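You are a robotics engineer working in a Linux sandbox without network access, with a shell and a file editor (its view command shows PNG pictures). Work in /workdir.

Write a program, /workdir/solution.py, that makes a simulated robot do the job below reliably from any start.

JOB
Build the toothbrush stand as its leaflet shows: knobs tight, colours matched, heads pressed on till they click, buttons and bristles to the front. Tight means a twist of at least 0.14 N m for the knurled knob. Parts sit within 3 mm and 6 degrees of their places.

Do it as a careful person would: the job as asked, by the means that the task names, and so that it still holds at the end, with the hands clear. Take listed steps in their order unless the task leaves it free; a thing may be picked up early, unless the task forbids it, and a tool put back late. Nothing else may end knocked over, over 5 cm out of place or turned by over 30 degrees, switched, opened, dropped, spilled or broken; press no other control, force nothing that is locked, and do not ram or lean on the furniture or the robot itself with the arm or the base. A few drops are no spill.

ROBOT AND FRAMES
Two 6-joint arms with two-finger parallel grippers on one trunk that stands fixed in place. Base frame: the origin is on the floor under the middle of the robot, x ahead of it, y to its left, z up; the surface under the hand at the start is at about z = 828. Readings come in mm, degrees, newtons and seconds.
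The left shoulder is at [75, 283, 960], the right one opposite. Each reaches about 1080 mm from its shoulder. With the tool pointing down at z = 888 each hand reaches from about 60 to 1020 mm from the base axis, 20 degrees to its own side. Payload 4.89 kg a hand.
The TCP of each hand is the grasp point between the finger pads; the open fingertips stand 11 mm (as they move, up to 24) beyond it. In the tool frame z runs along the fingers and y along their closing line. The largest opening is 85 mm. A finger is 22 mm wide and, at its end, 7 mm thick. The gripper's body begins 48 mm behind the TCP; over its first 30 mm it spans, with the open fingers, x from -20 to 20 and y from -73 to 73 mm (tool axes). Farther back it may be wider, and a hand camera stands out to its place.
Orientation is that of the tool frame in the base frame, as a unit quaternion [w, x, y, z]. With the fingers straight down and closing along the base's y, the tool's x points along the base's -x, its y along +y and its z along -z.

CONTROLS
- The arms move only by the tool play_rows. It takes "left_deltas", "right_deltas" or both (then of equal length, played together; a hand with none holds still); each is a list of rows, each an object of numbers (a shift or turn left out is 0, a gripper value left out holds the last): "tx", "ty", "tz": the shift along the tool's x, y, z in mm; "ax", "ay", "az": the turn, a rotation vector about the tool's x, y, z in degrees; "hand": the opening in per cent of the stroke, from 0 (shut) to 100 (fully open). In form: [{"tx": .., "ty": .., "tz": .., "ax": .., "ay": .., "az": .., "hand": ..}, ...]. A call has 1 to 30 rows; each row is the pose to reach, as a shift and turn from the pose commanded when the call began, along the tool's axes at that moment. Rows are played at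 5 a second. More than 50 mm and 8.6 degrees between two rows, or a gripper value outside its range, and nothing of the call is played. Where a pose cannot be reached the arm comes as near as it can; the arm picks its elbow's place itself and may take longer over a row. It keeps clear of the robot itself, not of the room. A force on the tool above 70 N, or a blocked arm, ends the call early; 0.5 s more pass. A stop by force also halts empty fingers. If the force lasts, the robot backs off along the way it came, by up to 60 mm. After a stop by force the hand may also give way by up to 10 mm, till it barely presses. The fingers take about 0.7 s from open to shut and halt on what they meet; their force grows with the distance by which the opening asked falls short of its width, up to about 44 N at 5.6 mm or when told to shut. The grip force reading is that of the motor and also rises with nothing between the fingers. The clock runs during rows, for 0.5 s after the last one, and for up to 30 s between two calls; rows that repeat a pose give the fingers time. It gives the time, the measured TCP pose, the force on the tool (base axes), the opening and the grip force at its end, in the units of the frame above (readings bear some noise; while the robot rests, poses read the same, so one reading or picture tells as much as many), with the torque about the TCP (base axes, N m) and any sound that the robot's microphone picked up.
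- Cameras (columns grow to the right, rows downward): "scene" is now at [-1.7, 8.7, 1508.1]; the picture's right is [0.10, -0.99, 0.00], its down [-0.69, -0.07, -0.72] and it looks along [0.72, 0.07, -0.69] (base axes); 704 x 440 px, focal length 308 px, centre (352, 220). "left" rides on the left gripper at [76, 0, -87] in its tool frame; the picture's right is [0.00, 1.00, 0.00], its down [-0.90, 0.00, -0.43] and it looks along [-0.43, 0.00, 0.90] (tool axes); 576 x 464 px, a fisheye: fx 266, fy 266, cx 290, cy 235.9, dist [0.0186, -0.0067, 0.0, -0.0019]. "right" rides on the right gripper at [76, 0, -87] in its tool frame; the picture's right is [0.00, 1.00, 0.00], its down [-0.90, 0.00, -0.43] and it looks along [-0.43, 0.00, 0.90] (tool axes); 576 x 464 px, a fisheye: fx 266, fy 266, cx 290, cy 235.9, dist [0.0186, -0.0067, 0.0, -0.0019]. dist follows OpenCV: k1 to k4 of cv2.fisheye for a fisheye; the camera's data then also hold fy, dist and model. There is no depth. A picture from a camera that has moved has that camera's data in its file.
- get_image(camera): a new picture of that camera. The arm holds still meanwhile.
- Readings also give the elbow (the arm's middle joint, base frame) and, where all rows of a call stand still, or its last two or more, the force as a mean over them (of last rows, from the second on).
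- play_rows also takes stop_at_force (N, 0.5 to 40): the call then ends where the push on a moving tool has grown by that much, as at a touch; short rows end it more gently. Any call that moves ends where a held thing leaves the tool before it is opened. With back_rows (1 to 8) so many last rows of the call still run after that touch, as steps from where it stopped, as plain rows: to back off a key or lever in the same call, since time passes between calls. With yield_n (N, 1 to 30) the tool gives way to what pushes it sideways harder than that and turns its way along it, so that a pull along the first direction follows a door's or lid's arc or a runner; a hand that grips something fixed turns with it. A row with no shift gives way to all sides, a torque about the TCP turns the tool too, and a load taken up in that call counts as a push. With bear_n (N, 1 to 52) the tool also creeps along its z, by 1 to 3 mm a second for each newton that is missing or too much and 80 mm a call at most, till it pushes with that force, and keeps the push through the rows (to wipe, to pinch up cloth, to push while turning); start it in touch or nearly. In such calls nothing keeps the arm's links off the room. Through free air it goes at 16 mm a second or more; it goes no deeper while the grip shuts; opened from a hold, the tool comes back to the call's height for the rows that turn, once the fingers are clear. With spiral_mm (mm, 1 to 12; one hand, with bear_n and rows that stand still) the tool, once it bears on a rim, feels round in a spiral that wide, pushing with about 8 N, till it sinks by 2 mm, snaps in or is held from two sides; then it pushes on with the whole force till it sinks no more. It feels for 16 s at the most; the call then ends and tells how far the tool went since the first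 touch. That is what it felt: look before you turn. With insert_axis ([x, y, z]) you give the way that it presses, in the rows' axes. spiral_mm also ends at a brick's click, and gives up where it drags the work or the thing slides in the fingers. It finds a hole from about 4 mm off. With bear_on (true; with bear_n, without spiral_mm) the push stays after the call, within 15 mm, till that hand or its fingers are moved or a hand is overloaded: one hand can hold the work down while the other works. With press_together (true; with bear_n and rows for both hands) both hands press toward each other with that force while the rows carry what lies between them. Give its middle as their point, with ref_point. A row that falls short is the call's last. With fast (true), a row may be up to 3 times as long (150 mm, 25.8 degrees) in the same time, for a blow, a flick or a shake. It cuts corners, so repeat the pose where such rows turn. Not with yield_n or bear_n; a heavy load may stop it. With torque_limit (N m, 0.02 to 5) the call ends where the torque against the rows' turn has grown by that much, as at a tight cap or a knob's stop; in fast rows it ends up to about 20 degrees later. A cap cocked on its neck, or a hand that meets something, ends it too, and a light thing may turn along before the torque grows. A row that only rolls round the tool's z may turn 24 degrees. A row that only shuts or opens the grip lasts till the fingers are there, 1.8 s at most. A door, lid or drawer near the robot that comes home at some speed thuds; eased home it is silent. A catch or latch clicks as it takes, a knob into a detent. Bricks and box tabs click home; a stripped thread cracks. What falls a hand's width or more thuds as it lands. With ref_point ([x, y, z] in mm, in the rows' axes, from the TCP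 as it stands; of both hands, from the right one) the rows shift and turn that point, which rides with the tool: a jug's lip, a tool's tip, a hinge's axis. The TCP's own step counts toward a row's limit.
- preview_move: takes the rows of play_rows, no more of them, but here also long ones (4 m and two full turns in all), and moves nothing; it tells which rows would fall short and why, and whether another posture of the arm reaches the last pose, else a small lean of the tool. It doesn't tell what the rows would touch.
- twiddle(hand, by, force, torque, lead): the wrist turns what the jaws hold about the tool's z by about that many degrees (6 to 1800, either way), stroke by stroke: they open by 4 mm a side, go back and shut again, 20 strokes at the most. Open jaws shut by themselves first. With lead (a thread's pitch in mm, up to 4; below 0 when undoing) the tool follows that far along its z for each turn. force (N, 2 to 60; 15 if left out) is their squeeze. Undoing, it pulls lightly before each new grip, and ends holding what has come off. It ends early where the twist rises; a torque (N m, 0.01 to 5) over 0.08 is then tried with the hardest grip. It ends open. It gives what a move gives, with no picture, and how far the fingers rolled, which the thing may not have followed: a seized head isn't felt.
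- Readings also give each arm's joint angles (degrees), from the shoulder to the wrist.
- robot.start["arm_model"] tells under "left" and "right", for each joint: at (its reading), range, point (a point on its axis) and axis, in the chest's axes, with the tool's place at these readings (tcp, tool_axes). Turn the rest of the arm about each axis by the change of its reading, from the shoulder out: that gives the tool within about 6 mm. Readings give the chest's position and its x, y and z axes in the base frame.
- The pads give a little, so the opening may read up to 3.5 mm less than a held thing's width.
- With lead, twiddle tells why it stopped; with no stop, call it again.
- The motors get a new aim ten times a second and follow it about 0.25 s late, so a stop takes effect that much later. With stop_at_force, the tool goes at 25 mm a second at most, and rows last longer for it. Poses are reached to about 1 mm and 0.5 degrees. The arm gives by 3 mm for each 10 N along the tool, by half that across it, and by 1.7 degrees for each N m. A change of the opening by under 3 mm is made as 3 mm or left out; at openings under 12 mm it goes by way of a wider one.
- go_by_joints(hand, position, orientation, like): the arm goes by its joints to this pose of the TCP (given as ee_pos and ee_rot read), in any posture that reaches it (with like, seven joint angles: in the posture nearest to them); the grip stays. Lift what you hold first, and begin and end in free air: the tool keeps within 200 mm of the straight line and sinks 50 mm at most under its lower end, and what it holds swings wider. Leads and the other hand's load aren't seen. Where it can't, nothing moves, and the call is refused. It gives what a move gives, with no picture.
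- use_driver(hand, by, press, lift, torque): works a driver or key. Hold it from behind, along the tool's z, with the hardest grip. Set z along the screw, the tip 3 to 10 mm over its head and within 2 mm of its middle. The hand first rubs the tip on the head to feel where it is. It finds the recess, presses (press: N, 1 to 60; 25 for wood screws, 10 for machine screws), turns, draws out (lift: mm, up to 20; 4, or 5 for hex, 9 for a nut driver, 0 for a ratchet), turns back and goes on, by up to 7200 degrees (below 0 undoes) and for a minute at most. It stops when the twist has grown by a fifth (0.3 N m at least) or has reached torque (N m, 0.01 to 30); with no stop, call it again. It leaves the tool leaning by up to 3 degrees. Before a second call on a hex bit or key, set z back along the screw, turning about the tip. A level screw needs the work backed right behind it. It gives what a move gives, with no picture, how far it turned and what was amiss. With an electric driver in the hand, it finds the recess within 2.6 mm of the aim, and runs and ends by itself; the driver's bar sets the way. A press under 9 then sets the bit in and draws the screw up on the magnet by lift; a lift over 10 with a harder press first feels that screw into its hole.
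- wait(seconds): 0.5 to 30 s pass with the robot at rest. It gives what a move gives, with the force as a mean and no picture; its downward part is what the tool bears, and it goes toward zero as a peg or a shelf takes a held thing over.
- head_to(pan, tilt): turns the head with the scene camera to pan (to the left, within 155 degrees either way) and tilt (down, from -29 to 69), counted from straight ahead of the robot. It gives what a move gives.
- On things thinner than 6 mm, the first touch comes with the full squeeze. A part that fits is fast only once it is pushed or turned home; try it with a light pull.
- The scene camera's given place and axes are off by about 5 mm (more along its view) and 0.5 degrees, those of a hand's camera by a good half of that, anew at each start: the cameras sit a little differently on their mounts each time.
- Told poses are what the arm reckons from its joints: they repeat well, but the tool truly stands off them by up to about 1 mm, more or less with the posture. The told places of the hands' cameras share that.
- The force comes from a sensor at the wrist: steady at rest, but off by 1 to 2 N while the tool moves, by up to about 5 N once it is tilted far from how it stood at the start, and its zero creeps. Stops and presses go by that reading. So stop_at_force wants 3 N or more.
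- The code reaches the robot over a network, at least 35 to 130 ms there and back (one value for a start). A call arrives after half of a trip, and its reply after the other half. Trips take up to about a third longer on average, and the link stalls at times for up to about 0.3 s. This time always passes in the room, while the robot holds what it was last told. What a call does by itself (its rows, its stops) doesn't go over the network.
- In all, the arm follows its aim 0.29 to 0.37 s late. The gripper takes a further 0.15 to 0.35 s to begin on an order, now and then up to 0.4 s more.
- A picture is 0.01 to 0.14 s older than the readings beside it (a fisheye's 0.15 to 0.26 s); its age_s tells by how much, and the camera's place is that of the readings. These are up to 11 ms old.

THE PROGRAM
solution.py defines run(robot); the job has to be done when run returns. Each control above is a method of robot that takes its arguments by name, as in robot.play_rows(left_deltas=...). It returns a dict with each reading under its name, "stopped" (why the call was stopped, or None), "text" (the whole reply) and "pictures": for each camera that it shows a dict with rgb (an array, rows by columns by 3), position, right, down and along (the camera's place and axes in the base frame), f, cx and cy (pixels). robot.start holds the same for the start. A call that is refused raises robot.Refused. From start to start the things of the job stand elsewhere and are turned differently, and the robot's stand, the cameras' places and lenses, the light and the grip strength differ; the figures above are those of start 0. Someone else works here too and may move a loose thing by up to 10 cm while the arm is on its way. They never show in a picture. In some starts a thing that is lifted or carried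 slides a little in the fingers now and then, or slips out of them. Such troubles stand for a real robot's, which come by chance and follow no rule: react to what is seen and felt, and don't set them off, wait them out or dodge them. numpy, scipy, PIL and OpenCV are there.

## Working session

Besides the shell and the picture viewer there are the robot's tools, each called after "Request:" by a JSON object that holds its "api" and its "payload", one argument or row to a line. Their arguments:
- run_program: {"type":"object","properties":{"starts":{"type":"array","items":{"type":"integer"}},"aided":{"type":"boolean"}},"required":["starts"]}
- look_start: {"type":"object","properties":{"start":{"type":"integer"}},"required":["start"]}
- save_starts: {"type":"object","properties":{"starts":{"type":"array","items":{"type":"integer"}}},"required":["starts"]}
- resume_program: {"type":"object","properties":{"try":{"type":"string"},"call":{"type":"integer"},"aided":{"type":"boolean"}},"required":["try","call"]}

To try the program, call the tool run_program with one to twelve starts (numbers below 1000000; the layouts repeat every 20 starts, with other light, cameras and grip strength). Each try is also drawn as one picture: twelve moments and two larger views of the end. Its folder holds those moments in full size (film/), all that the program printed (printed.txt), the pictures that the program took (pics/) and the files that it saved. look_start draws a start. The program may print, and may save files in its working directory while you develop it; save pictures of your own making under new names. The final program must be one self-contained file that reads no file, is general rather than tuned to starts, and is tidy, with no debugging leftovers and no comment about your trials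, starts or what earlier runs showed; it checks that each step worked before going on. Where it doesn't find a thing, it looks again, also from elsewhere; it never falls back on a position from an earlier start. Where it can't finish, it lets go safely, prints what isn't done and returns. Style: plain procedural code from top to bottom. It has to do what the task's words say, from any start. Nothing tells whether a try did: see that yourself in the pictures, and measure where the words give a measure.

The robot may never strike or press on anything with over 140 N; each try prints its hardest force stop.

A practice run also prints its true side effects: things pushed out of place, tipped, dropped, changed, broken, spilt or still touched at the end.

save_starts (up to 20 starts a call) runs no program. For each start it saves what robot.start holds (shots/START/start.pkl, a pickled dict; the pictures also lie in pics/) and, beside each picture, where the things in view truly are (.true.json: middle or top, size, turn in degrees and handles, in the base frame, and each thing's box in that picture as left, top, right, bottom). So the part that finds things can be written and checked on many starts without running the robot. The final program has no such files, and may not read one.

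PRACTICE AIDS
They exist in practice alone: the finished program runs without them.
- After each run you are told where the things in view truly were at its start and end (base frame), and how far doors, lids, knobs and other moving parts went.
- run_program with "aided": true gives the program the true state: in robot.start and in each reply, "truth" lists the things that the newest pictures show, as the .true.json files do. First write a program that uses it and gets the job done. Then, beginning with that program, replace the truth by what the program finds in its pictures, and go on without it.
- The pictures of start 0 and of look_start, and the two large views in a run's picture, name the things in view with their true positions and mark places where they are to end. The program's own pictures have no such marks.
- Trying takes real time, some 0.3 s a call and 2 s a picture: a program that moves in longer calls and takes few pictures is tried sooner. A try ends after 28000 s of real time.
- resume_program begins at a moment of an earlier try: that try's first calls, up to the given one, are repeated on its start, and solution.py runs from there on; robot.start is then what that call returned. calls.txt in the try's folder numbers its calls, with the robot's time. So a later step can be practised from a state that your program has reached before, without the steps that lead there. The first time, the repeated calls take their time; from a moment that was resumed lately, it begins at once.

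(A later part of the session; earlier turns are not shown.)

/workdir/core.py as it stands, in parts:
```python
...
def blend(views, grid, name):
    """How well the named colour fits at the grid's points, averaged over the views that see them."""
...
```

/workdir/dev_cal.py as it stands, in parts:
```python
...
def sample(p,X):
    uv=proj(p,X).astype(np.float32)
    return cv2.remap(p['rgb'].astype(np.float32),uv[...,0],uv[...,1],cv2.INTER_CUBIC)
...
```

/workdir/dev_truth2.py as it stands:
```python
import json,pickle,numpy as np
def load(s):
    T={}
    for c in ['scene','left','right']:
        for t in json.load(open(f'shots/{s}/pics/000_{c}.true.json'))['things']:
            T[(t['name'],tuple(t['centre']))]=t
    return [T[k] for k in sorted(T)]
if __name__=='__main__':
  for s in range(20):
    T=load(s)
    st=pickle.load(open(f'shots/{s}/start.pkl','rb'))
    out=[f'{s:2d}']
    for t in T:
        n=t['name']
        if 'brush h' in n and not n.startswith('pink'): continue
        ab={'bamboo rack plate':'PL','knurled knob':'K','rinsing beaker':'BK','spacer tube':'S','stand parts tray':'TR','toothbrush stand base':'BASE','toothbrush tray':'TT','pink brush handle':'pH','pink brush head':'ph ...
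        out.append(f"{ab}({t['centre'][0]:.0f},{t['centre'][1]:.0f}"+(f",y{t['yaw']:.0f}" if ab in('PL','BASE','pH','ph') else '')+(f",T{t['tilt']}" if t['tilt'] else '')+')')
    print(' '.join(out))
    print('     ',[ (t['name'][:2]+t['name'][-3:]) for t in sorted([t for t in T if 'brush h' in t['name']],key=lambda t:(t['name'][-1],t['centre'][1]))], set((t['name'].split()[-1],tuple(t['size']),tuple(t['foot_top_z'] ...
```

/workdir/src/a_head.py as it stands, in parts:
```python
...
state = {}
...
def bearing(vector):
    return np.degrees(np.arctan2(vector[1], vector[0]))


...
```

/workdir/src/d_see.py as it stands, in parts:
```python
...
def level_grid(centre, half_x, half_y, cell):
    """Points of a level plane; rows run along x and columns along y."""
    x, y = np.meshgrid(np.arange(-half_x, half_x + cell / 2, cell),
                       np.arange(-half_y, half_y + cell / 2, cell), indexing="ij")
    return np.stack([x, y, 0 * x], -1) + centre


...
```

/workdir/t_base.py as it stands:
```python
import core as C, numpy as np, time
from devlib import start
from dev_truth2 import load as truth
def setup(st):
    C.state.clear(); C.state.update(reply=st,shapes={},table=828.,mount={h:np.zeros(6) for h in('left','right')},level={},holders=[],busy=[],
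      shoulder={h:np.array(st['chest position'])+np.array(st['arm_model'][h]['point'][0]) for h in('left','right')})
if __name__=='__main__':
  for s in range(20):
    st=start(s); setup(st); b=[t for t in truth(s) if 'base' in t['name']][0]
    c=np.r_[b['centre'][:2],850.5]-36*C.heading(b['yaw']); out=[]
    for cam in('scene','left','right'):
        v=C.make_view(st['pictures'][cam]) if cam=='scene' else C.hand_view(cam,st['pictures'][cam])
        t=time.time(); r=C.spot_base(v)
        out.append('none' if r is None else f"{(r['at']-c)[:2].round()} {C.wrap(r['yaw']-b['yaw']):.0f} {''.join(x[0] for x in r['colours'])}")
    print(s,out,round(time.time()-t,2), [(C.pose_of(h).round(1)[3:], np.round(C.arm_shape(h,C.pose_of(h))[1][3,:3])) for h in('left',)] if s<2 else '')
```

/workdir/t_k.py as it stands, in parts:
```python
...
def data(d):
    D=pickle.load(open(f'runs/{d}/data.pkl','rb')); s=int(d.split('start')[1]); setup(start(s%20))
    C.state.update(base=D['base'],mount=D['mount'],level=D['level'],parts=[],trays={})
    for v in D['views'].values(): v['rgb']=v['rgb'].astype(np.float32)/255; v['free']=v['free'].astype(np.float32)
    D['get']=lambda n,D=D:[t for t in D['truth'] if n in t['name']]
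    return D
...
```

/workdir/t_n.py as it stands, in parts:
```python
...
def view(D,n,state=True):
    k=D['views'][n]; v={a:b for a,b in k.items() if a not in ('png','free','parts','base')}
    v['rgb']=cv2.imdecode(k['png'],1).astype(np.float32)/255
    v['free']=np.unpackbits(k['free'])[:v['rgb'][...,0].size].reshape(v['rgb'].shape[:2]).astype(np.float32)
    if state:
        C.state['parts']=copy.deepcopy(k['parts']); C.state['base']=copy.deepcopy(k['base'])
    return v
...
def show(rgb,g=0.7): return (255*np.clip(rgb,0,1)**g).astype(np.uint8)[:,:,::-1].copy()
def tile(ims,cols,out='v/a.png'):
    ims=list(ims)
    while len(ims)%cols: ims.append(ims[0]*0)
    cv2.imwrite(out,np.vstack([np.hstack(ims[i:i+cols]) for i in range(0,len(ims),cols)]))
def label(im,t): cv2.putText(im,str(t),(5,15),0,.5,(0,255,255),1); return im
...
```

```bash
cd /workdir; ls -la runs/*/data.pkl | awk '{print $5/1e6, $9}' | tr '\n' ';'; echo; ls shots | head -30 | tr '\n' ' '; ls shots/0 shots/0/* | head -20; for s in 107 109 110 111; do echo == $s; grep -E "DROPPED|examined True|plan \(|took|  ! [^t]|! take|inspect" runs/026_start$s/out.txt | cut -c1-175 | awk '!/the force on the tool changed/ || 1' | head -75; done | cut -c1-165 | sed -n 1,135p
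```

```text
13.9201 runs/006_start4/data.pkl;13.9201 runs/007_start12/data.pkl;13.9201 runs/007_start17/data.pkl;13.9201 runs/007_start18/data.pkl;13.9201 runs/007_start8/data.pkl;16.1144 runs/008_start0/data.pkl;19.3379 runs/009_start12/data.pkl;6.4479 runs/009_start17/data.pkl;22.5615 runs/009_start18/data.pkl;23.6341 runs/009_start8/data.pkl;40.8192 runs/010_start12/data.pkl;32.226 runs/010_start17/data.pkl;25.7832 runs/010_start18/data.pkl;25.7822 runs/010_start8/data.pkl;21.9496 runs/011_start0/data.pkl;11.3647 runs/011_start12/data.pkl;23.3819 runs/011_start17/data.pkl;40.7769 runs/011_start4/data.pkl;0.002462 runs/012_start13/data.pkl;0.002463 runs/012_start18/data.pkl;0.002462 runs/012_start2/data.pkl;0.002463 runs/012_start5/data.pkl;33.418 runs/013_start18/data.pkl;37.28 runs/013_start5/data.pkl;29.7823 runs/016_start26/data.pkl;30.3427 runs/016_start29/data.pkl;35.5862 runs/016_start31/data.pkl;26.2084 runs/016_start34/data.pkl;15.012 runs/017_start33/data.pkl;33.6163 runs/020_start40/data.pkl;13.1287 runs/021_start61/data.pkl;11.9265 runs/021_start62/data.pkl;12.2459 runs/021_start63/data.pkl;13.5632 runs/021_start68/data.pkl;14.1896 runs/021_start70/data.pkl;13.5287 runs/021_start75/data.pkl;13.4906 runs/021_start76/data.pkl;12.7485 runs/021_start79/data.pkl;27.9083 runs/022_start81/data.pkl;30.789 runs/022_start83/data.pkl;30.306 runs/022_start88/data.pkl;31.667 runs/022_start90/data.pkl;36.8686 runs/023_start95/data.pkl;40.3451 runs/023_start98/data.pkl;26.755 runs/024_start100/data.pkl;33.2677 runs/024_start102/data.pkl;29.8728 runs/024_start105/data.pkl;37.6385 runs/024_start106/data.pkl;34.7921 runs/025_start104/data.pkl;29.9087 runs/025_start112/data.pkl;31.8996 runs/025_start113/data.pkl;29.8383 runs/025_start117/data.pkl;
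0 1 10 11 12 13 14 15 16 17 18 19 2 3 4 5 6 7 8 9 shots/0/start.pkl

shots/0:
pics
start.pkl

shots/0/pics:
000_left.json
000_left.png
000_left.true.json
000_right.json
000_right.png
000_right.true.json
000_scene.json
000_scene.png
000_scene.true.json
== 107
  84.0  plan ('left', [655.0, 314.0, 880.0, 15.0, 0.0], 15, [666.0, 169.0, 851.0], 0)
  93.3  took True [655.1, 314.5, 880.0, 14.8, 0.3] F=[0.6, 0.0, 0.3] op=14.8
  99.2 DROPPED spacer [666.2, 169.6, 984.8, 15.1, 0.2] F=[0.6, 0.5, 0.2] op=0.0 [([665.0, 196.0, 854.0], 139.0, 40), ([612.0, 459.0, 859.0], 119.0, 0)]
 113.0  inspect spacer False False [0.3, 0.3, 86.3] err [1.2, -26.4, 111.1] yaw 131.2 lean 0.0/40 z -1.1 0.24(34) v27
 286.7  examined True err [-84.4, -399.2, -13.7] yaw 41.0 lean 90.0/40 [0.0, 1.0, 0.0]
 286.7  plan ('right', [581.0, -173.0, 860.0, 90.0, 45.0], 30, [558.0, 26.0, 829.0], 0)
 296.8   ! take the fingers missed the spacer 
 388.1  examined True err [-79.4, -400.2, -13.7] yaw 41.0 lean 90.0/40 [0.0, 1.0, 0.0]
 388.1  plan ('right', [586.0, -177.0, 862.0, -90.0, -35.0], -15, [558.0, 58.0, 829.0], 0)
 404.0   ! take the fingers missed the spacer 
 519.1  examined True err [-77.4, -579.2, -13.7] yaw 41.0 lean 90.0/40 [0.0, 1.0, 0.0]
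 519.1  plan ('right', [588.0, -371.0, 862.0, -90.0, -25.0], -90, [558.0, 26.0, 829.0], 0)
 533.2   ! take the fingers missed the spacer 
 599.5  examined True err [-72.4, -579.2, -13.7] yaw 41.0 lean 90.0/40 [0.0, 1.0, 0.0]
 692.9  examined True err [-72.4, -401.2, -13.7] yaw 41.0 lean 90.0/40 [0.0, 1.0, 0.0]
 786.0  examined True err [87.6, -620.2, -13.7] yaw -49.0 lean 90.0/40 [1.0, 0.0, 0.0]
 786.0  plan ('right', [756.0, -424.0, 862.0, 0.0, 15.0], 150, [558.0, 26.0, 840.0], 90)
 795.7   ! take the right hand was stopped: stopped in row 5 (right hand): the force on the tool changed by as much as was asked; the commanded pose now lies on the 
 800.4  plan ('left', [613.0, 458.0, 880.0, -75.0, 10.0], -30, [649.0, -42.0, 851.0], 0)
 814.2  took True [612.5, 459.7, 879.8, -75.1, 10.0] F=[-0.1, 0.0, 1.2] op=15.5
 820.6 DROPPED spacer [627.7, 258.6, 1009.9, -57.0, 9.8] F=[0.4, 0.2, 0.8] op=0.0 [([665.0, 196.0, 854.0], 139.0, 40), ([625.0, 326.0, 859.0], 107.0, 0)]
 858.5  examined True err [0.2, 0.2, 1.3] yaw -178.9 lean 0.0/0 [0.0, -0.0, 1.0]
 858.5  plan ('left', [625.0, 326.0, 880.0, 33.0, 0.0], 30, [649.0, -42.0, 851.0], 0)
 869.8  took True [625.1, 326.4, 879.8, 33.1, -0.1] F=[0.0, -0.6, 1.0] op=16.0
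 889.9  inspect spacer True True [0.1, -0.6, 0.0] err [0.2, -0.2, 1.8] yaw 160.4 lean 0.0/0 z -0.6 0.60(29) v175
 889.9  plan ('left', [601.0, 256.0, 906.0, 30.0, 0.0], 30, [645.0, -94.0, 851.0], 0)
 899.3  took True [600.0, 255.6, 906.2, 30.0, -0.1] F=[0.2, -1.0, 1.2] op=55.5
 905.8 DROPPED beaker [615.5, 128.0, 1061.9, 30.0, 0.3] F=[0.0, -0.4, 0.7] op=0.0 [([551.0, 61.0, 28.0], 96.0, 90)]
== 109
  82.3  plan ('left', [675.0, 420.0, 880.0, 0.0, 0.0], 0, [682.0, 174.0, 851.0], 0)
  91.1  took True [675.4, 420.2, 880.3, 0.0, 0.0] F=[0.4, 0.2, 0.2] op=15.6
  96.9 DROPPED spacer [680.7, 265.5, 1009.6, -0.0, 0.3] F=[0.1, 1.0, -0.3] op=0.0 [([731.0, 288.0, 839.0], 100.0, 90), ([626.0, 422.0, 859.0], -143.0, 0)]
 133.9  examined True err [5.0, 1.6, 1.3] yaw 2.0 lean 90.0/90 [0.98, 0.21, 0.0]
 173.7  examined True err [3.1, -1.1, 1.3] yaw 2.0 lean 90.0/90 [0.98, 0.21, 0.0]
 173.7  plan ('left', [730.0, 286.0, 861.0, 12.0, -5.0], 135, [590.0, -8.0, 840.0], 90)
 183.9  took True [729.7, 286.3, 861.2, 12.4, -4.8] F=[-0.4, 2.1, -0.3] op=14.8
 311.9  examined True err [-29.8, -631.7, -18.7] yaw -37.0 lean 90.0/0 [0.0, 1.0, 0.0]
 311.9  plan ('right', [596.0, -182.0, 862.0, 90.0, 35.0], 30, [590.0, -8.0, 829.0], 0)
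 323.2   ! take the fingers missed the spacer 
 439.5  examined True err [-22.8, -817.7, -18.7] yaw -31.0 lean 90.0/0 [-0.1, 0.99, 0.0]
 439.5  plan ('right', [602.0, -384.0, 862.0, -84.0, -25.0], -90, [590.0, -8.0, 829.0], 0)
 452.6   ! take the fingers missed the spacer 
 518.1  examined True err [-18.8, -810.7, -18.7] yaw -37.0 lean 90.0/0 [0.0, 1.0, 0.0]
 518.1  plan ('right', [607.0, -368.0, 862.0, -90.0, -15.0], 0, [590.0, -8.0, 840.0], -90)
 532.8   ! take the fingers missed the spacer 
 624.1  examined True err [-18.8, -635.7, -18.7] yaw -37.0 lean 90.0/0 [0.0, 1.0, 0.0]
 690.4  examined True err [-18.8, -636.7, -18.7] yaw -37.0 lean 90.0/0 [0.0, 1.0, 0.0]
 730.1  examined True err [-13.8, -807.6, -18.7] yaw -37.0 lean 90.0/0 [0.0, 1.0, 0.0]
 902.3  plan ('left', [627.0, 423.0, 880.0, -0.0, 0.0], 0, [678.0, -38.0, 851.0], 0)
 913.3  took True [627.0, 422.9, 880.5, -0.0, 0.3] F=[-1.0, -0.1, 0.5] op=14.8
 919.1 DROPPED spacer [641.2, 290.8, 1010.2, 0.1, 0.1] F=[-0.3, 0.0, -0.8] op=0.0 [([-101.0, -229.0, 7.0], -94.0, 90), ([636.0, 351.0, 859.0], -140.0, 0)]
 954.8  examined True err [0.2, 0.6, 1.3] yaw 50.0 lean 0.0/0 [0.0, -0.0, 1.0]
 954.8  plan ('left', [636.0, 352.0, 880.0, -45.0, -10.0], -30, [678.0, -38.0, 851.0], 0)
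 963.9  took True [636.1, 352.1, 879.7, -44.8, -9.9] F=[-1.5, -1.0, -0.3] op=14.8
 997.5  inspect spacer True True [-0.3, 0.1, 0.0] err [1.0, 0.6, 1.8] yaw 31.0 lean 0.0/0 z -0.2 0.73(35) v196
 997.5  plan ('left', [667.0, 314.0, 906.0, -30.0, 0.0], -45, [677.0, -91.0, 851.0], 0)
1007.0  took True [667.2, 313.8, 905.8, -30.0, -0.1] F=[-0.9, -0.2, -0.7] op=55.4
1013.8 DROPPED beaker [669.9, 211.5, 1060.8, -33.4, -0.1] F=[-0.7, 0.2, -0.8] op=0.0 [([636.0, 349.0, 863.0], 13.0, 84)]
1050.5  examined True err [0.6, 1.0, 1.4] yaw -176.9 lean 84.1/84 [-0.28, 0.96, 0.1]
1050.5  plan ('left', [627.0, 384.0, 874.0, -74.0, -35.0], 0, [590.0, -8.0, 829.0], 0)
1061.1  took True [626.7, 384.5, 874.6, -73.9, -35.0] F=[-1.3, -0.9, -0.6] op=55.4
1105.3  examined True err [1.6, 0.6, 1.3] yaw -146.0 lean 0.4/0 [-0.01, 0.0, 1.0]
1105.3  plan ('left', [590.0, -7.0, 902.0, -30.0, 0.0], -45, [677.0, -91.0, 851.0], 0)
1115.6  took True [590.2, -7.5, 902.3, -30.1, 0.0] F=[-0.5, -0.6, 2.0] op=55.8
1131.2  inspect beaker True True [0.8, -0.5, 0.0] err [1.4, 0.2, 1.8] yaw -130.9 lean 0.5/0 z -0.8 0.78(142) v216
== 110
  85.7  plan ('left', [623.0, 466.0, 879.0, -0.0, 0.0], 0, [698.0, 230.0, 850.0], 0)
  94.5  took True [623.6, 466.4, 878.7, 0.1, -0.1] F=[-0.2, -0.2, 0.9] op=15.6
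 101.0 DROPPED spacer [679.3, 289.2, 1009.1, 0.1, 0.0] F=[-0.2, -0.4, 0.8] op=0.0 [([648.0, 402.0, 839.0], 29.0, 90), ([716.0, 520.0, 859.0], 86.0, 0)]
 140.4  examined True err [0.9, -0.9, 0.1] yaw -179.0 lean 90.0/90 [-0.5, 0.87, 0.0]
 140.4  plan ('left', [653.0, 394.0, 861.0, -60.0, 15.0], 0, [601.0, 8.0, 840.0], -90)
 150.0  took True [653.4, 393.6, 860.2, -60.0, 14.8] F=[0.9, -1.3, 0.3] op=14.8
 194.7  examined True err [-4.2, 1.9, 0.1] yaw 0.0 lean 90.0/90 [1.0, 0.0, 0.0]
 194.7  plan ('left', [593.0, 10.0, 857.0, 0.0, 25.0], 0, [601.0, 8.0, 829.0], 0)
 205.8  took True [593.0, 9.5, 857.2, 0.4, 25.0] F=[0.2, -1.4, 1.3] op=14.8
 249.4  examined True  [0.0, 0.0, 1.0]
 249.4  plan ('left', [601.0, 8.0, 875.0, -0.0, 0.0], 0, [698.0, 230.0, 850.0], 0)
 259.8  took True [600.8, 8.6, 874.0, -0.2, 0.2] F=[0.5, -0.2, 0.3] op=14.8
 277.1  inspect spacer True True [-0.3, 0.1, 0.0]  z 0.1 0.73(35) v50
 277.1  plan ('left', [716.0, 517.0, 878.0, 90.0, -30.0], 30, [697.0, 19.0, 850.0], 0)
 287.7  took True [715.7, 517.4, 878.3, 90.1, -30.3] F=[0.4, -1.8, -1.6] op=14.8
 294.4 DROPPED spacer [631.5, 335.7, 984.4, 71.9, -30.0] F=[0.8, 0.2, -1.9] op=0.0 []
 333.7  examined True  [-0.0, -0.0, 1.0]
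 333.7  plan ('left', [667.0, 417.0, 879.0, -3.0, 0.0], 0, [697.0, 19.0, 850.0], 0)
 344.8  took True [668.2, 416.3, 879.2, -3.2, 0.3] F=[0.2, -0.9, 0.6] op=14.8
 362.1  inspect spacer True True [-0.0, 0.1, 0.0] err [-0.2, 0.4, 0.6] yaw -179.2 lean 0.0/0 z 0.3 0.69(33) v61
 362.1  plan ('left', [775.0, 403.0, 868.0, -90.0, 0.0], -90, [697.0, 124.0, 905.0], 0)
 372.6  took True [774.7, 403.4, 869.0, -89.4, 0.1] F=[0.3, 0.2, 0.6] op=48.0
 389.2  inspect plate True True [0.3, -0.4, 0.0] err [-0.2, 0.5, 0.1] yaw -0.1 lean 0.1/0 z 0.1 0.84(158) v65
 389.2  plan ('left', [710.0, 433.0, 859.0, 0.0, 0.0], 0, [698.0, 231.0, 919.0], 0)
 398.6  took True [709.7, 432.1, 858.3, -0.2, -0.2] F=[0.8, -0.3, 1.1] op=21.6
 404.9 DROPPED knob [698.4, 230.5, 987.2, 0.2, -0.1] F=[1.0, 0.1, 0.5] op=0.0 [([655.0, 433.0, 841.0], -90.0, 0), ([703.0, 317.0, 926.0], -89.0, 0)]
 419.5  inspect knob False False [1.0, 0.6, 41.9] err [-4.6, -86.4, 43.5] yaw -0.5 lean 0.4/0 z 0.2 0.24(26) v69
 492.0  examined True err [189.5, -110.7, -77.1] yaw -0.5 lean 0.0/0 [0.0, 0.0, 1.0]
 492.0  plan ('left', [886.0, 195.0, 865.0, 60.0, -30.0], 30, [697.0, 230.0, 919.0], 0)
 505.8   ! take the left hand was stopped: stopped in row 4 (left hand): the force on the tool changed by as much as was asked; the commanded pose now lies on the ro
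 544.2  examined True err [215.4, -224.8, -75.4] yaw -0.5 lean 0.0/0 [0.0, -0.0, 1.0]
 544.2  plan ('left', [911.0, 92.0, 867.0, 0.0, -30.0], 0, [697.0, 230.0, 919.0], 0)
 555.9   ! take the left hand was stopped: stopped in row 5 (left hand): the force on the tool changed by as much as was asked; the commanded pose now lies on the ro
 593.2  examined True err [171.0, -303.4, -89.4] yaw -0.5 lean 180.0/0 [-0.0, 0.0, -1.0]
 593.2  plan ('right', [863.0, 20.0, 858.0, -30.0, -35.0], -15, [601.0, -58.0, 844.0], -90)
 610.6   ! take the fingers missed the knob 
 682.0  examined True err [12.0, -375.4, -64.9] yaw -141.0 lean 90.0/0 [0.77, 0.64, 0.0]
 816.4  examined True err [-75.4, -454.9, -83.4] yaw -101.0 lean 90.0/0 [-0.17, -0.98, -0.0]
 816.4  plan ('right', [628.0, -133.0, 861.0, 80.0, 35.0], -15, [601.0, -25.0, 844.0], -90)
 826.8   ! take the fingers missed the knob 
 951.8  examined True err [-31.4, -364.9, -64.9] yaw -61.0 lean 90.0/0 [0.5, -0.87, -0.0]
 993.1  examined True err [13.1, -374.1, -64.9] yaw -141.0 lean 90.0/0 [0.77, 0.64, 0.0]
1034.0  examined True err [-25.8, -328.9, -64.9] yaw -141.0 lean 90.0/0 [-0.77, -0.64, -0.0]
1076.8  examined True err [-30.9, -365.1, -64.9] yaw -61.0 lean 90.0/0 [0.5, -0.87, -0.0]
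1118.2  examined True err [-32.4, -337.3, -64.9] yaw -121.0 lean 90.0/0 [-0.5, -0.87, -0.0]
1125.0  plan ('left', [655.0, 433.0, 859.0, -0.0, 0.0], 0, [698.0, 18.0, 919.0], 0)
1138.0  took True [654.9, 433.1, 859.0, 0.1, 0.1] F=[-1.1, -0.5, 0.6] op=21.6
1145.0 DROPPED knob [671.6, 260.4, 989.1, -0.5, -0.1] F=[-1.2, 0.1, 0.3] op=0.0 [([671.0, 260.0, 839.0], 1.0, 88), ([703.0, 317.0, 926.0], -89.0, 0)]
1217.6  examined True err [-2.0, -0.5, -2.4] yaw -91.6 lean 0.0/88 [0.0, 0.0, 1.0]
1362.3  examined True err [219.8, -54.8, 10.3] yaw -91.6 lean 0.0/88 [0.0, 0.0, 1.0]
1362.3  plan ('left', [886.0, 197.0, 864.0, 59.0, -38.0], 30, [698.0, 18.0, 919.0], 0)
1376.2   ! take the left hand was stopped: stopped in row 6 (left hand): the force on the tool changed by as much as was asked; the commanded pose now lies on the ro
1414.6  examined True err [244.5, -169.6, 10.8] yaw -91.6 lean 0.0/88 [-0.0, -0.0, 1.0]
1414.6  plan ('left', [908.0, 89.0, 866.0, 14.0, -30.0], 15, [698.0, 18.0, 919.0], 0)
1426.4   ! take the left hand was stopped: stopped in row 3 (left hand): the force on the tool changed by as much as was asked; the commanded pose now lies on the ro
1501.7  examined True err [219.7, -54.7, 10.0] yaw -91.6 lean 0.0/88 [0.0, 0.0, 1.0]
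1501.7  plan ('left', [884.0, 198.0, 866.0, 44.0, -20.0], 30, [698.0, 18.0, 919.0], 0)
1516.0   ! take the left hand was stopped: stopped in row 3 (left hand): the force on the tool changed by as much as was asked; the commanded pose now lies on the ro
1556.8  examined True err [245.0, -170.1, 10.2] yaw -91.6 lean 0.0/88 [-0.0, -0.0, 1.0]
1556.8  plan ('left', [909.0, 92.0, 865.0, -16.0, -30.0], -15, [698.0, 18.0, 919.0], 0)
1568.1   ! take the left hand was stopped: stopped in row 5 (left hand): the force on the tool changed by as much as was asked; the commanded pose now lies on the ro
1605.3  examined True err [205.5, -246.8, -2.4] yaw -91.6 lean 180.0/88 [-0.0, 0.0, -1.0]
1605.3  plan ('left', [865.0, 20.0, 858.0, -30.0, -35.0], -90, [601.0, -25.0, 844.0], -90)
1615.8   ! take the fingers missed the knob 
1690.3  examined True err [219.0, -54.9, 9.4] yaw -91.6 lean 0.0/88 [0.0, -0.0, 1.0]
1690.3  plan ('left', [885.0, 197.0, 863.0, 59.0, -38.0], 30, [698.0, 18.0, 919.0], 0)
1703.8   ! take the left hand was stopped: stopped in row 5 (left hand): the force on the tool changed by as much as was asked; the commanded pose now lies on the ro
1742.2  examined True err [245.1, -170.9, 9.8] yaw -91.6 lean 0.0/88 [-0.0, -0.0, 1.0]
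```

```bash
cd /workdir; for s in 110; do echo == $s; grep -E "DROPPED|examined True|plan \(|took|  ! [^t]|! take|inspect" runs/026_start$s/out.txt | cut -c1-175 | sed -n '76,200p' | grep -v "the force on"; done | cut -c1-165; echo == 111; grep -E "DROPPED|examined True|plan \(|took|  ! [^t]|! take|inspect" runs/026_start111/out.txt | cut -c1-185; echo; sed -n '/ 173.7  plan/,/ 260/p' runs/026_start109/out.txt | cut -c1-170 | head -12
```

```text
== 110
1868.1 DROPPED blue handle [734.5, -159.8, 1151.9, 41.9, -10.4] F=[1.0, -0.2, -0.8] op=0.0 [([772.0, -201.0, 849.0], -96.0, 87)]
1907.2  examined True err [0.5, 0.8, 1.5] yaw -177.9 lean 86.6/87 [1.0, -0.07, 0.06]
1950.6  examined True err [0.5, 0.9, 1.4] yaw -177.9 lean 86.6/87 [1.0, -0.07, 0.06]
2094.9  plan ('left', [771.0, -166.0, 941.0, -20.0, -20.0], -15, [698.0, 147.0, 850.0], 0)
2108.1  took True [771.1, -165.3, 939.2, -19.5, -19.9] F=[-1.5, 1.2, 1.1] op=25.6
2114.2 DROPPED pink handle [741.0, -40.5, 1057.7, -18.0, -20.1] F=[-0.7, 0.5, 0.6] op=0.0 [([868.0, -115.0, 841.0], 71.0, 90)]
2157.3  examined True err [0.6, -0.1, 2.1] yaw -0.1 lean 90.1/90 [0.94, -0.33, -0.0]
2157.3  plan ('right', [868.0, -115.0, 860.0, 161.0, 15.0], 0, [601.0, 8.0, 846.0], -90)
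2169.9  took True [867.8, -114.7, 860.7, 160.8, 15.2] F=[0.3, -0.4, 0.2] op=26.0
2327.9  plan ('left', [681.0, 310.0, 905.0, 30.0, 0.0], 60, [698.0, -35.0, 850.0], 0)
2340.0  took True [679.3, 312.2, 904.8, 30.0, -0.3] F=[-0.6, 0.4, 0.5] op=56.0
2346.9 DROPPED beaker [688.5, 138.7, 1061.0, 44.8, 0.0] F=[-0.9, 0.4, -0.2] op=0.0 [([-144.0, 368.0, 28.0], 164.0, 90)]
== 111
  84.3  plan ('left', [729.0, 406.0, 878.0, 30.0, -10.0], 30, [779.0, 111.0, 850.0], 0)
  93.7  took True [729.0, 406.3, 878.7, 30.2, -10.2] F=[0.9, 0.1, 0.4] op=16.1
  99.7 DROPPED spacer [751.1, 276.1, 1009.6, 30.1, -10.0] F=[0.9, 0.1, 0.5] op=0.0 [([680.0, 395.0, 859.0], -86.0, 0), ([694.0, 318.0, 840.0], 31.0, 90)]
 137.6  examined True err [-2.5, 0.1, -1.4] yaw 179.0 lean 90.0/90 [-0.5, 0.87, 0.0]
 178.2  examined True err [-1.7, -0.8, -1.4] yaw 179.0 lean 90.0/90 [-0.5, 0.87, 0.0]
 402.0  plan ('left', [679.0, 395.0, 878.0, -0.0, -10.0], 0, [773.0, -101.0, 850.0], 0)
 416.5  took True [679.8, 395.0, 878.9, -0.1, -10.3] F=[0.3, -0.1, 0.9] op=14.9
 422.9 DROPPED spacer [724.5, 163.7, 1009.6, 0.1, -10.1] F=[0.4, 0.4, 0.9] op=0.0 [([723.0, 223.0, 864.0], -80.0, 0), ([694.0, 318.0, 840.0], 31.0, 90)]
 461.3  examined True err [-1.4, -0.5, -1.4] yaw 179.0 lean 90.0/90 [-0.5, 0.87, 0.0]
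 503.3  examined True err [-1.7, 0.7, -1.4] yaw 179.0 lean 90.0/90 [-0.5, 0.87, 0.0]
 701.7  examined True err [225.7, -438.6, -9.4] yaw -70.0 lean 0.0/0 [0.0, -0.0, 1.0]
 701.7  plan ('right', [947.0, -216.0, 874.0, 0.0, -20.0], 0, [773.0, -101.0, 850.0], 0)
 714.5  took True [947.1, -215.7, 874.1, -0.2, -19.9] F=[0.1, 1.1, 0.5] op=13.6
 797.2  plan ('right', [651.0, -5.0, 874.0, 0.0, 0.0], 0, [772.0, -101.0, 850.0], 0)
 799.8  took False [651.3, -4.5, 924.2, 0.3, -0.2] F=[-0.3, 0.1, -0.3] op=34.1
 799.8  plan ('right', [663.0, -32.0, 874.0, 0.0, 0.0], 0, [772.0, -101.0, 850.0], 0)
 802.7   ! take the spacer is not where it was 
1035.1  plan ('left', [726.0, 230.0, 904.0, -30.0, -10.0], -45, [771.0, -154.0, 850.0], 0)
1050.4  took True [726.3, 232.4, 904.4, -30.3, -9.9] F=[-0.3, -0.3, -0.4] op=56.1
1057.7 DROPPED beaker [737.7, 31.7, 1060.1, -38.1, -9.7] F=[-0.8, 0.7, -0.7] op=0.0 [([649.0, 104.0, 856.0], -91.0, 91)]
1095.0  examined True err [-0.7, -0.4, -0.4] yaw 0.2 lean 90.2/91 [-1.0, 0.01, -0.0]
1095.0  plan ('left', [612.0, 104.0, 863.0, -1.0, -35.0], 30, [651.0, -6.0, 827.0], 0)
1108.0  took True [611.8, 103.8, 861.9, -0.5, -35.0] F=[-0.4, 0.5, -0.2] op=56.1
1151.2  examined True err [-0.8, 0.7, 0.1] yaw -1.0 lean 19.8/20 [0.32, 0.11, 0.94]
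1151.2  plan ('left', [650.0, 6.0, 868.0, -60.0, -35.0], -30, [651.0, -6.0, 827.0], 0)
1162.7   ! take the fingers missed the beaker 
1200.2  examined True err [-0.7, -0.2, -0.3] yaw -0.6 lean 90.5/90 [0.61, 0.79, -0.01]
1200.2  plan ('left', [681.0, 25.0, 862.0, 52.0, 35.0], 30, [651.0, -6.0, 827.0], 0)
1214.7  took True [681.2, 25.1, 862.4, 52.5, 34.9] F=[-3.2, 0.7, -2.0] op=56.1
1258.5  examined True err [-0.0, -0.0, -0.4] yaw 26.3 lean 0.3/0 [-0.0, -0.0, 1.0]
1258.5  plan ('right', [651.0, -6.0, 900.0, 30.0, 0.0], 30, [771.0, -154.0, 850.0], 0)
1273.8  took True [651.2, -5.7, 900.2, 30.3, -0.2] F=[-0.9, 0.6, 0.6] op=56.1
1289.8  inspect beaker True True [-0.1, 0.6, 0.0] err [-0.8, -1.2, 0.1] yaw -0.5 lean 0.6/0 z 1.2 0.65(118) v236

 173.7  plan None
 173.7  plan None
 173.7  plan None
 173.7  plan ('left', [730.0, 286.0, 861.0, 12.0, -5.0], 135, [590.0, -8.0, 840.0], 90)
 183.9  took True [729.7, 286.3, 861.2, 12.4, -4.8] F=[-0.4, 2.1, -0.3] op=14.8
 194.2  down 4 N left 10.3 [573.0, 8.7, 857.3, 134.7, -5.0] F=[0.5, 1.0, 0.3] op=14.8
 195.7     > play_rows ['heard: thud, thud']
 209.5  find spacer False 0.0   v43
 209.5  lying spacer False 0.0    v43
 221.5  find spacer False 0.0  0.19(28) 0.17(25) 0.17(24) 0.40(40) 0.39(37) 0.28(40) v46
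 221.5  lying spacer False 0.0    v46
 234.1  find spacer False 0.0  0.24(24) 0.20(19) 0.20(19) 0.19(28) 0.31(45) 0.18(26) v49
```

```bash
cd /workdir; cat > t_y.py <<'E'
import pickle,glob,numpy as np,collections
# when did things move while not held or just released?
for f in sorted(glob.glob('runs/0[12]*/data.pkl')):
    D=pickle.load(open(f,'rb'))
    if 'views' not in D or not isinstance(D['views'],list) or not D['views'] or 'parts' not in D['views'][0]: continue
    last={}
    for n,k in enumerate(D['views']):
        tr=k.get('truth') or []
        cur=k['parts'][k['part']] if k.get('part') is not None else {}
        by=collections.defaultdict(list)
        for t in tr: by[t['name']].append(np.array(t['centre']))
        for name,cs in by.items():
            old=last.get(name,[])
            for c in cs:
                d=min([np.linalg.norm(c-o[0]) for o in old],default=0)
                if 15<d<125 and not any(abs(c[2]-o[0][2])>3 for o in old if np.linalg.norm(c-o[0])==d) and len(old)>=(2 if name in('spacer tube','knurled knob') else 1):
                    o=[o for o in old if np.linalg.norm(c-o[0])==d][0]
                    print(f[5:-9],name,o[0],'->',c,'views',o[1],n,D['views'][o[1]]['tag'],k['tag'],cur.get('kind'),round(k['time']))
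            last[name]=[(c,n) for c in cs]+([o for o in old if all(np.linalg.norm(c-o[0])>15 for c in cs)] if len(cs)<2 and name in('spacer tube','knurled knob') else [])
E
python3 t_y.py | cut -c1-200; echo; cat t_gr.py | head -20; for f in runs/02[0-5]*/out.txt runs/016*/out.txt; do awk -v f=$f '/INSTALL/{p=$3" "$4} / grip /{gsub(/[\[\],]/,""); print substr(f,6,13), p, $3,$4,$5}' $f; done | awk '{k=($3=="handle"||$3=="head")?$3:$2; z=$NF; x=$(NF-2); r=sqrt(z*z+x*x); print k, r, $1}' | sort -k1,1 -k2,2n | awk '{a[$1]=a[$1]" "int($2)} END{for(k in a) print k, a[k]}' | cut -c1-700
```

```text
013_start18 rechargeable battery [ 850. -215.  853.] -> [ 830. -250.  853.] views 41 48 advance/install look_again/take handle 500
016_start34 rechargeable battery [ 850. -165.  853.] -> [ 830. -200.  853.] views 28 41 hover/insert look_again/take handle 411
020_start40 rechargeable battery [ 830. -150.  853.] -> [ 850. -115.  853.] views 59 60 look_around/search look_around/search spacer 262
021_start68 rinsing beaker [633. 233. 874.] -> [667. 276. 874.] views 29 30 look_around/recover look_again/take spacer 126
022_start88 bamboo rack plate [730. 320. 850.] -> [704. 263. 848.] views 30 31 look_again/take look_around/search plate 158
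023_start95 rechargeable battery [ 850. -165.  853.] -> [ 830. -200.  853.] views 28 49 hover/insert look_again/take handle 327
023_start98 rechargeable battery [ 850. -215.  853.] -> [ 830. -250.  853.] views 38 55 tighten/advance look_again/take handle 382
024_start102 knurled knob [769. 385. 841.] -> [768. 295. 841.] views 33 34 advance/install look_again/take knob 169
024_start106 knurled knob [659. 380. 841.] -> [685. 320. 841.] views 43 44 hover/insert look_again/take knob 313
025_start117 rechargeable battery [ 850. -165.  853.] -> [ 830. -200.  853.] views 29 45 hover/insert look_again/take handle 492

from t_n import *
import glob,os
R={}
for d in sorted(glob.glob('runs/0[12]*')):
    d=d[5:]
    if d<'013' or not os.path.exists(f'runs/{d}/data.pkl'): continue
    D=load(d)
    for n,k in enumerate(D['views']):
        if not k['tag'].startswith(('hover','insert')) or not k['truth']: continue
        for fake in (0,12,25):
            v=view(D,n); p=cur(D,n)
            if p['kind'] not in C.SLIDES or not p.get('held') or fake>C.SLIDES[p['kind']]: continue
            place,axes=v['tool']; C.measured=lambda h:(place,axes)
            C.pose_of=lambda h:C.make_pose(place,np.degrees(np.arctan2(-axes[0,1],axes[1,1])))
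            C.in_hand(p); t=tr(v,p)
            if t is None or np.linalg.norm(t['centre']-C.middle_of(p))>40: continue
            p['grip']=(p['grip'][0]+fake*p['grip'][1][:,2],p['grip'][1])
            C.measure_grip(v,p); e=C.middle_of(p)-t['centre']; R.setdefault((p['kind'],fake),[]).append(e)
            if abs(e[2])>3.5: print(d,n,p['kind'],fake,e.round(1))
for k,e in R.items(): e=np.array(e); print(k,len(e),e.mean(0).round(1),e.std(0).round(1))
spacer  45 45 45 45 45 45 45 45 45 45 45 45 45 45 45 45 45 45 45 45 45 46 46 46 46 46 46 46 46 46 46 46 46 46 46 46 46 46 46 46 46 46 46 46 46 46 46 46 46 46 46 46 46 46 46 46 46 46 46 46 47 47 47 47 48 48
plate  21 22 22 22 22 22 22 22 22 22 22 22 22 22 22 22 22 22 22 22 22 22 22 22 23 23 23 23 23 23 23 23 23 23 23 23 23 24 50 50 51 51 75 75
beaker  71 71 72 72 72 72 72 72 72 72 72 72 73 73 73 73 73 73 73 73 73 73 76
knob  23 25 25 25 26 26 26 26 26 26 26 26 26 26 26 26 26 26 26 26 26 26 26 26 26 26 26 26 26 26 26 26 26 27 27 27 27 27 27 27 27 27 27 27 27 27 27 28 28
head  54 54 54 54 54 54 54 54 54 54 54 55 55 55 55 55 55 55 55 55 55 55 55 55 55 55 55 55 55 55 55 55 55 55 55 55 55 55 55 55 55 55 55 55 56 56 56 56 56 56 56 56 56 56 56 56 56 56 56 56 56 56 56 56 56 56 56 56 56 56 56 56 56 56 56 56 56 56 56 56 56 56 56 56 56 56 57 57 57 57 57 57 57 57 57 57 58 58
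handle  100 102 104 105 105 106 106 106 106 106 106 106 106 106 106 106 106 107 107 107 107 107 107 107 107 107 107 107 107 107 107 107 107 107 107 107 107 107 107 108 108 108 108 108 108 108 108 108 108 108 108 108 108 108 108 108 108 108 108 108 108 108 108 108 108 108 108 108 108 108 108 108 108 108 108 109 109 109 109 109 109 109 109 109 109 110 110 110 111
```

```bash
cd /workdir; cat > t_y.py <<'E'
from t_n import *
import glob,os
ims=[]
for d in sorted(glob.glob('runs/0[12]*')):
    d=d[5:]
    if d<'016' or not os.path.exists(f'runs/{d}/data.pkl'): continue
    D=load(d)
    if len(D['trays'])<2: continue
    V=[view(D,n) for n in range(24)]; view(D,23)
    L,R=(D['trays'][h]['at'] for h in('left','right')); mid=(L+R)/2; out=[]
    for sh in (0.3,0.5,0.7):
        p=L+sh*(R-L); g=C.level_grid(p+(-170,0,0),70,30,2.)[::-1]; w=C.blend(V[12:20],g,'wood').mean(1)
        k=np.argmax(w>0.7); k+=np.argmax(np.r_[w[k:]<0.5,True]); out.append(int(g[min(k,len(g)-1),0,0]-p[0]))
    print(d,int(d.split('start')[1])%20,out,'base',int(C.state['base']['at'][0]-mid[0]),round(C.state['base']['yaw']),'trays',round(C.bearing(R-L)),D['trays']['left']['yaw'],D['trays']['right']['yaw'])
    if len(ims)<12 and d>'022':
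        g=C.level_grid(mid+(0,0,0),260,420,2.)[::-1,::-1]; ims.append(label(show(np.median([C.sample(v,g) for v in (V[0],V[12],V[13],V[8],V[20])],0)),d))
tile(ims,3)
E
python3 t_y.py
```

```text
016_start26 6 [-148, -152, -154] base -17 61 trays -89 -90.0 -92.0
016_start29 9 [-136, -132, -128] base -21 -91 trays -92 -90.0 -88.0
016_start31 11 [-142, -142, -142] base 16 -92 trays -90 -94.0 -90.0
016_start34 14 [-156, -152, -148] base 3 -100 trays -92 -92.0 -90.0
017_start33 13 [-146, -140, -134] base 21 -86 trays -93 -92.0 -94.0
020_start40 0 [-150, -144, -138] base -3 -86 trays -92 -94.0 -88.0
021_start61 1 [-146, -142, -140] base -10 -98 trays -92 -86.0 -90.0
021_start62 2 [-148, -146, -144] base 12 -89 trays -91 -88.0 -92.0
021_start63 3 [-148, -146, -148] base 52 -99 trays -90 -86.0 -94.0
021_start68 8 [-146, -144, -142] base -2 -87 trays -91 -86.0 -96.0
021_start70 10 [-144, -146, -146] base -13 -90 trays -90 -90.0 -94.0
021_start75 15 [-136, -138, -140] base 20 -87 trays -89 -94.0 -90.0
021_start76 16 [-154, -152, -148] base 68 -87 trays -91 -92.0 -90.0
021_start79 19 [-150, -148, -148] base 38 -89 trays -91 -86.0 -94.0
022_start81 1 [-150, -146, -144] base -10 -98 trays -91 -86.0 -92.0
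022_start83 3 [-154, -156, -158] base 47 -100 trays -89 -86.0 -94.0
022_start88 8 [-148, -148, -144] base -4 -88 trays -91 -86.0 -96.0
022_start90 10 [-140, -142, -142] base -14 -90 trays -89 -90.0 -94.0
023_start95 15 [-132, -134, -136] base 20 -87 trays -89 -94.0 -90.0
023_start98 18 [-148, -146, -146] base 72 101 trays -91 -94.0 -94.0
024_start100 0 [-150, -146, -140] base -5 -86 trays -93 -94.0 -88.0
024_start102 2 [-146, -146, -144] base 12 -88 trays -91 -88.0 -92.0
024_start105 5 [-132, -136, -140] base 2 80 trays -89 -86.0 -90.0
024_start106 6 [-144, -146, -150] base -15 64 trays -89 -90.0 -92.0
025_start104 4 [-140, -144, -146] base 31 -97 trays -89 -94.0 -88.0
025_start112 12 [-150, -150, -152] base 18 -84 trays -90 -94.0 -90.0
025_start113 13 [-154, -150, -144] base 19 -86 trays -93 -90.0 -94.0
025_start117 17 [-100, -150, -152] base 11 127 trays -90 -100.0 -84.0
```

View /workdir/v/a.png

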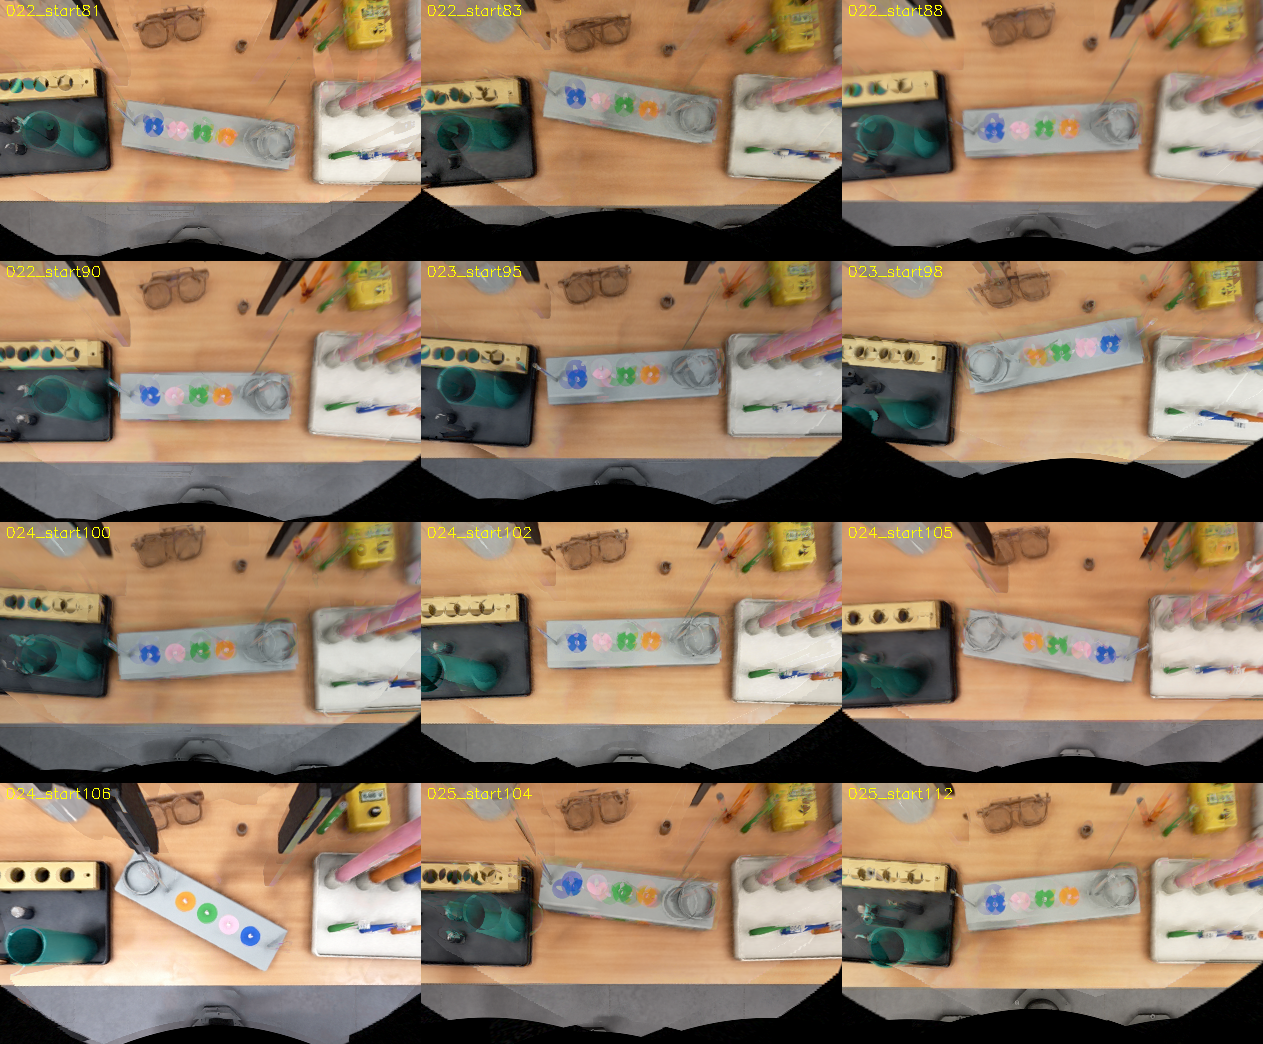

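```bash
cd /workdir; mkdir -p old/src10 && cp src/* old/src10/; cat t_plan.py; cat t_fall2.py | head -40; grep -n "room\b\|\"room\"\|room_beside" src/*.py
```

```text
import core as C, numpy as np, time, sys
from t_base import setup
from devlib import start
from dev_truth2 import load as truth
from t_fit import tpart
def world(s):
    st=start(s); setup(st); T=truth(s); get=lambda n:[t for t in T if n in t['name']]
    b=get('base')[0]; C.state.update(working='left',base=dict(at=np.r_[b['centre'][:2],850.5]-36*C.heading(b['yaw']),yaw=b['yaw'],colours=list(C.COLOURS)))
    P=[p for p in map(tpart,T) if p]
    for p in P:
        p['last seen']=p['at']
        if p['kind'] in C.HOLDERS: C.state['holders'].append(C.post(p['at'],*C.HOLDERS[p['kind']]))
        p['axes']=C.yaw_axes(p.pop('yaw')); p['lost']=False
        if p['kind'] not in('handle','head'): del p['colour']
    pl=get('plate')[0]
    C.state.update(parts=P,trays=dict(left=dict(at=np.r_[pl['centre'][:2],828]-65*C.heading(pl['yaw']+90),yaw=pl['yaw'],room=160),right=dict(at=np.r_[np.mean([t['centre'] for t in get('brush h')],0)[:2],828],yaw=get('handle')[0]['yaw'])))
def fake(part,along):
    part['along']=along; out=[]
    for i in range(3):
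        t=time.time(); d=C.choose_grip(part,[C.seat_target(part)]); plan=d or C.choose_grip(part,C.resting_targets(part)); t=time.time()-t
        if plan is None: out.append('FAIL'); break
        h,pose,tg,yaw=plan; C.state['working']=h; g=C.grip_at(part,pose[:3],C.tool_axes(pose)); q=C.pose_for(g,tg[0],yaw)
        out.append(f"{h[0]}{pose[3]:.0f}>{yaw:.0f}"+(f"/{pose[4]:.0f}" if abs(pose[4])>1 else '')+('' if d else '*')+(f'({t:.1f}s)' if t>.8 else ''))
        part['at']=tg[0].copy(); part['axes']=C.tool_axes(q)@g[1]
        if d: break
    part['placed']=part['done']=True; part['at']=C.seat_target(part)[0]-C.UP*{'head':13,'knob':5.5}.get(part['kind'],0)
    print(part['kind'][:2]+':'+','.join(out),end=' ')
if __name__=='__main__':
  C.install=fake; C.survey=lambda:None
  for s in (map(int,sys.argv[1:]) if sys.argv[1:] else range(20)):
    world(s); print(s,end=' '); C.build(); print()
from t_fall import *
import cv2
def why(n):
    p=scene(n); p['cramped']=True; blocks=C.obstacles([p]); balls=C.gripper_shape(C.wide(p)); best=(-99,); ok=0
    for pose,c in C.grasps(p):
        for h in ('left','right'):
            spare=min(C.arm_shape(h,pose)[0],C.arm_shape(h,C.raised(pose,C.clear_height(p,pose)))[0])
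            if spare<2: continue
            g=min(C.clearance(h,C.raised(pose,z),balls,blocks)[1]-m for z,m in((0,1.5),(12,3),(40,3)))
            ok+=g>=0
            if g>best[0]: best=(round(g,1),h,pose)
    if ok: return n,p['kind'],'grasps ok',ok
    im=np.full((300,440,3),255,np.uint8); m=C.middle_of(p); G=C.level_grid(m*(1,1,0),149.5,219.5,1.)[::-1,::-1]
    for z,col in ((830,235),(840,200),(848,170),(880,120),(908,90),(960,40)):
        d=C.distances(G.reshape(-1,3)+(0,0,z),blocks[1:]).min(0).reshape(300,440); im[d<0]=col
    d=C.distances(G.reshape(-1,3)+(0,0,m[2]),np.array(C.part_blocks(p))).min(0).reshape(300,440); im[d<0]=(0,0,255)
    cv2.putText(im,f"{n} {p['kind']} {best[0]} x{m[0]:.0f} y{m[1]:.0f}",(5,15),0,.5,(255,0,0),1)
    return n,p['kind'],best[0],cv2.resize(im,None,fx=.8,fy=.8,interpolation=cv2.INTER_AREA)
if __name__=='__main__':
    import multiprocessing as M
    from t_n import tile
    with M.Pool(2) as P: R=P.map(why,range(int(sys.argv[1]),int(sys.argv[2])),1)
    print([r[:3] for r in R if r[2]!='grasps ok'])
    tile([r[3] for r in R if r[2]!='grasps ok'],5)
src/b_arm.py:2:# ---------------------------------------------------------------- arm and room model
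src/e_world.py:70:    """What the hands keep clear of: all that is known, and the room behind and beside the trays."""
src/e_world.py:85:        if "room" in tray:  # this tray has two pegs and two rests for the plate; the leaflet leans back beside it
src/e_world.py:89:            middle = tray["at"] + axes @ (-200 - tray["room"], -130, 0) + leaning @ (0, 148, -90)
src/f_find.py:42:def room_beside(views, tray):
src/g_survey.py:47:        tray["room"] = room_beside(views, tray)
src/h_plan.py:70:    """What it costs in reach, room and tilt to come down on a pose; infinite if it can't be done."""
src/h_plan.py:160:    room = distances(spots + UP * 10, blocks).min(0) - SIZE[part["kind"]][0]
src/h_plan.py:161:    merit = np.minimum(room, 50) - 0.1 * np.abs(spots[:, 1])
src/h_plan.py:162:    spots = [spots[number] for number in np.argsort(-merit)[:6] if room[number] > 15]
src/i_handle.py:351:        raise Trouble("there is no room to turn the knob")
src/j_main.py:20:    room = max((clearance("left", pose, balls, blocks)[1] for pose, _ in grasps(part) if abs(pose[4]) < 5), default=0)
src/j_main.py:21:    return 100 * (rim_through(part) is not None) - min(room, 8) - 0.001 * part["at"][0]
```

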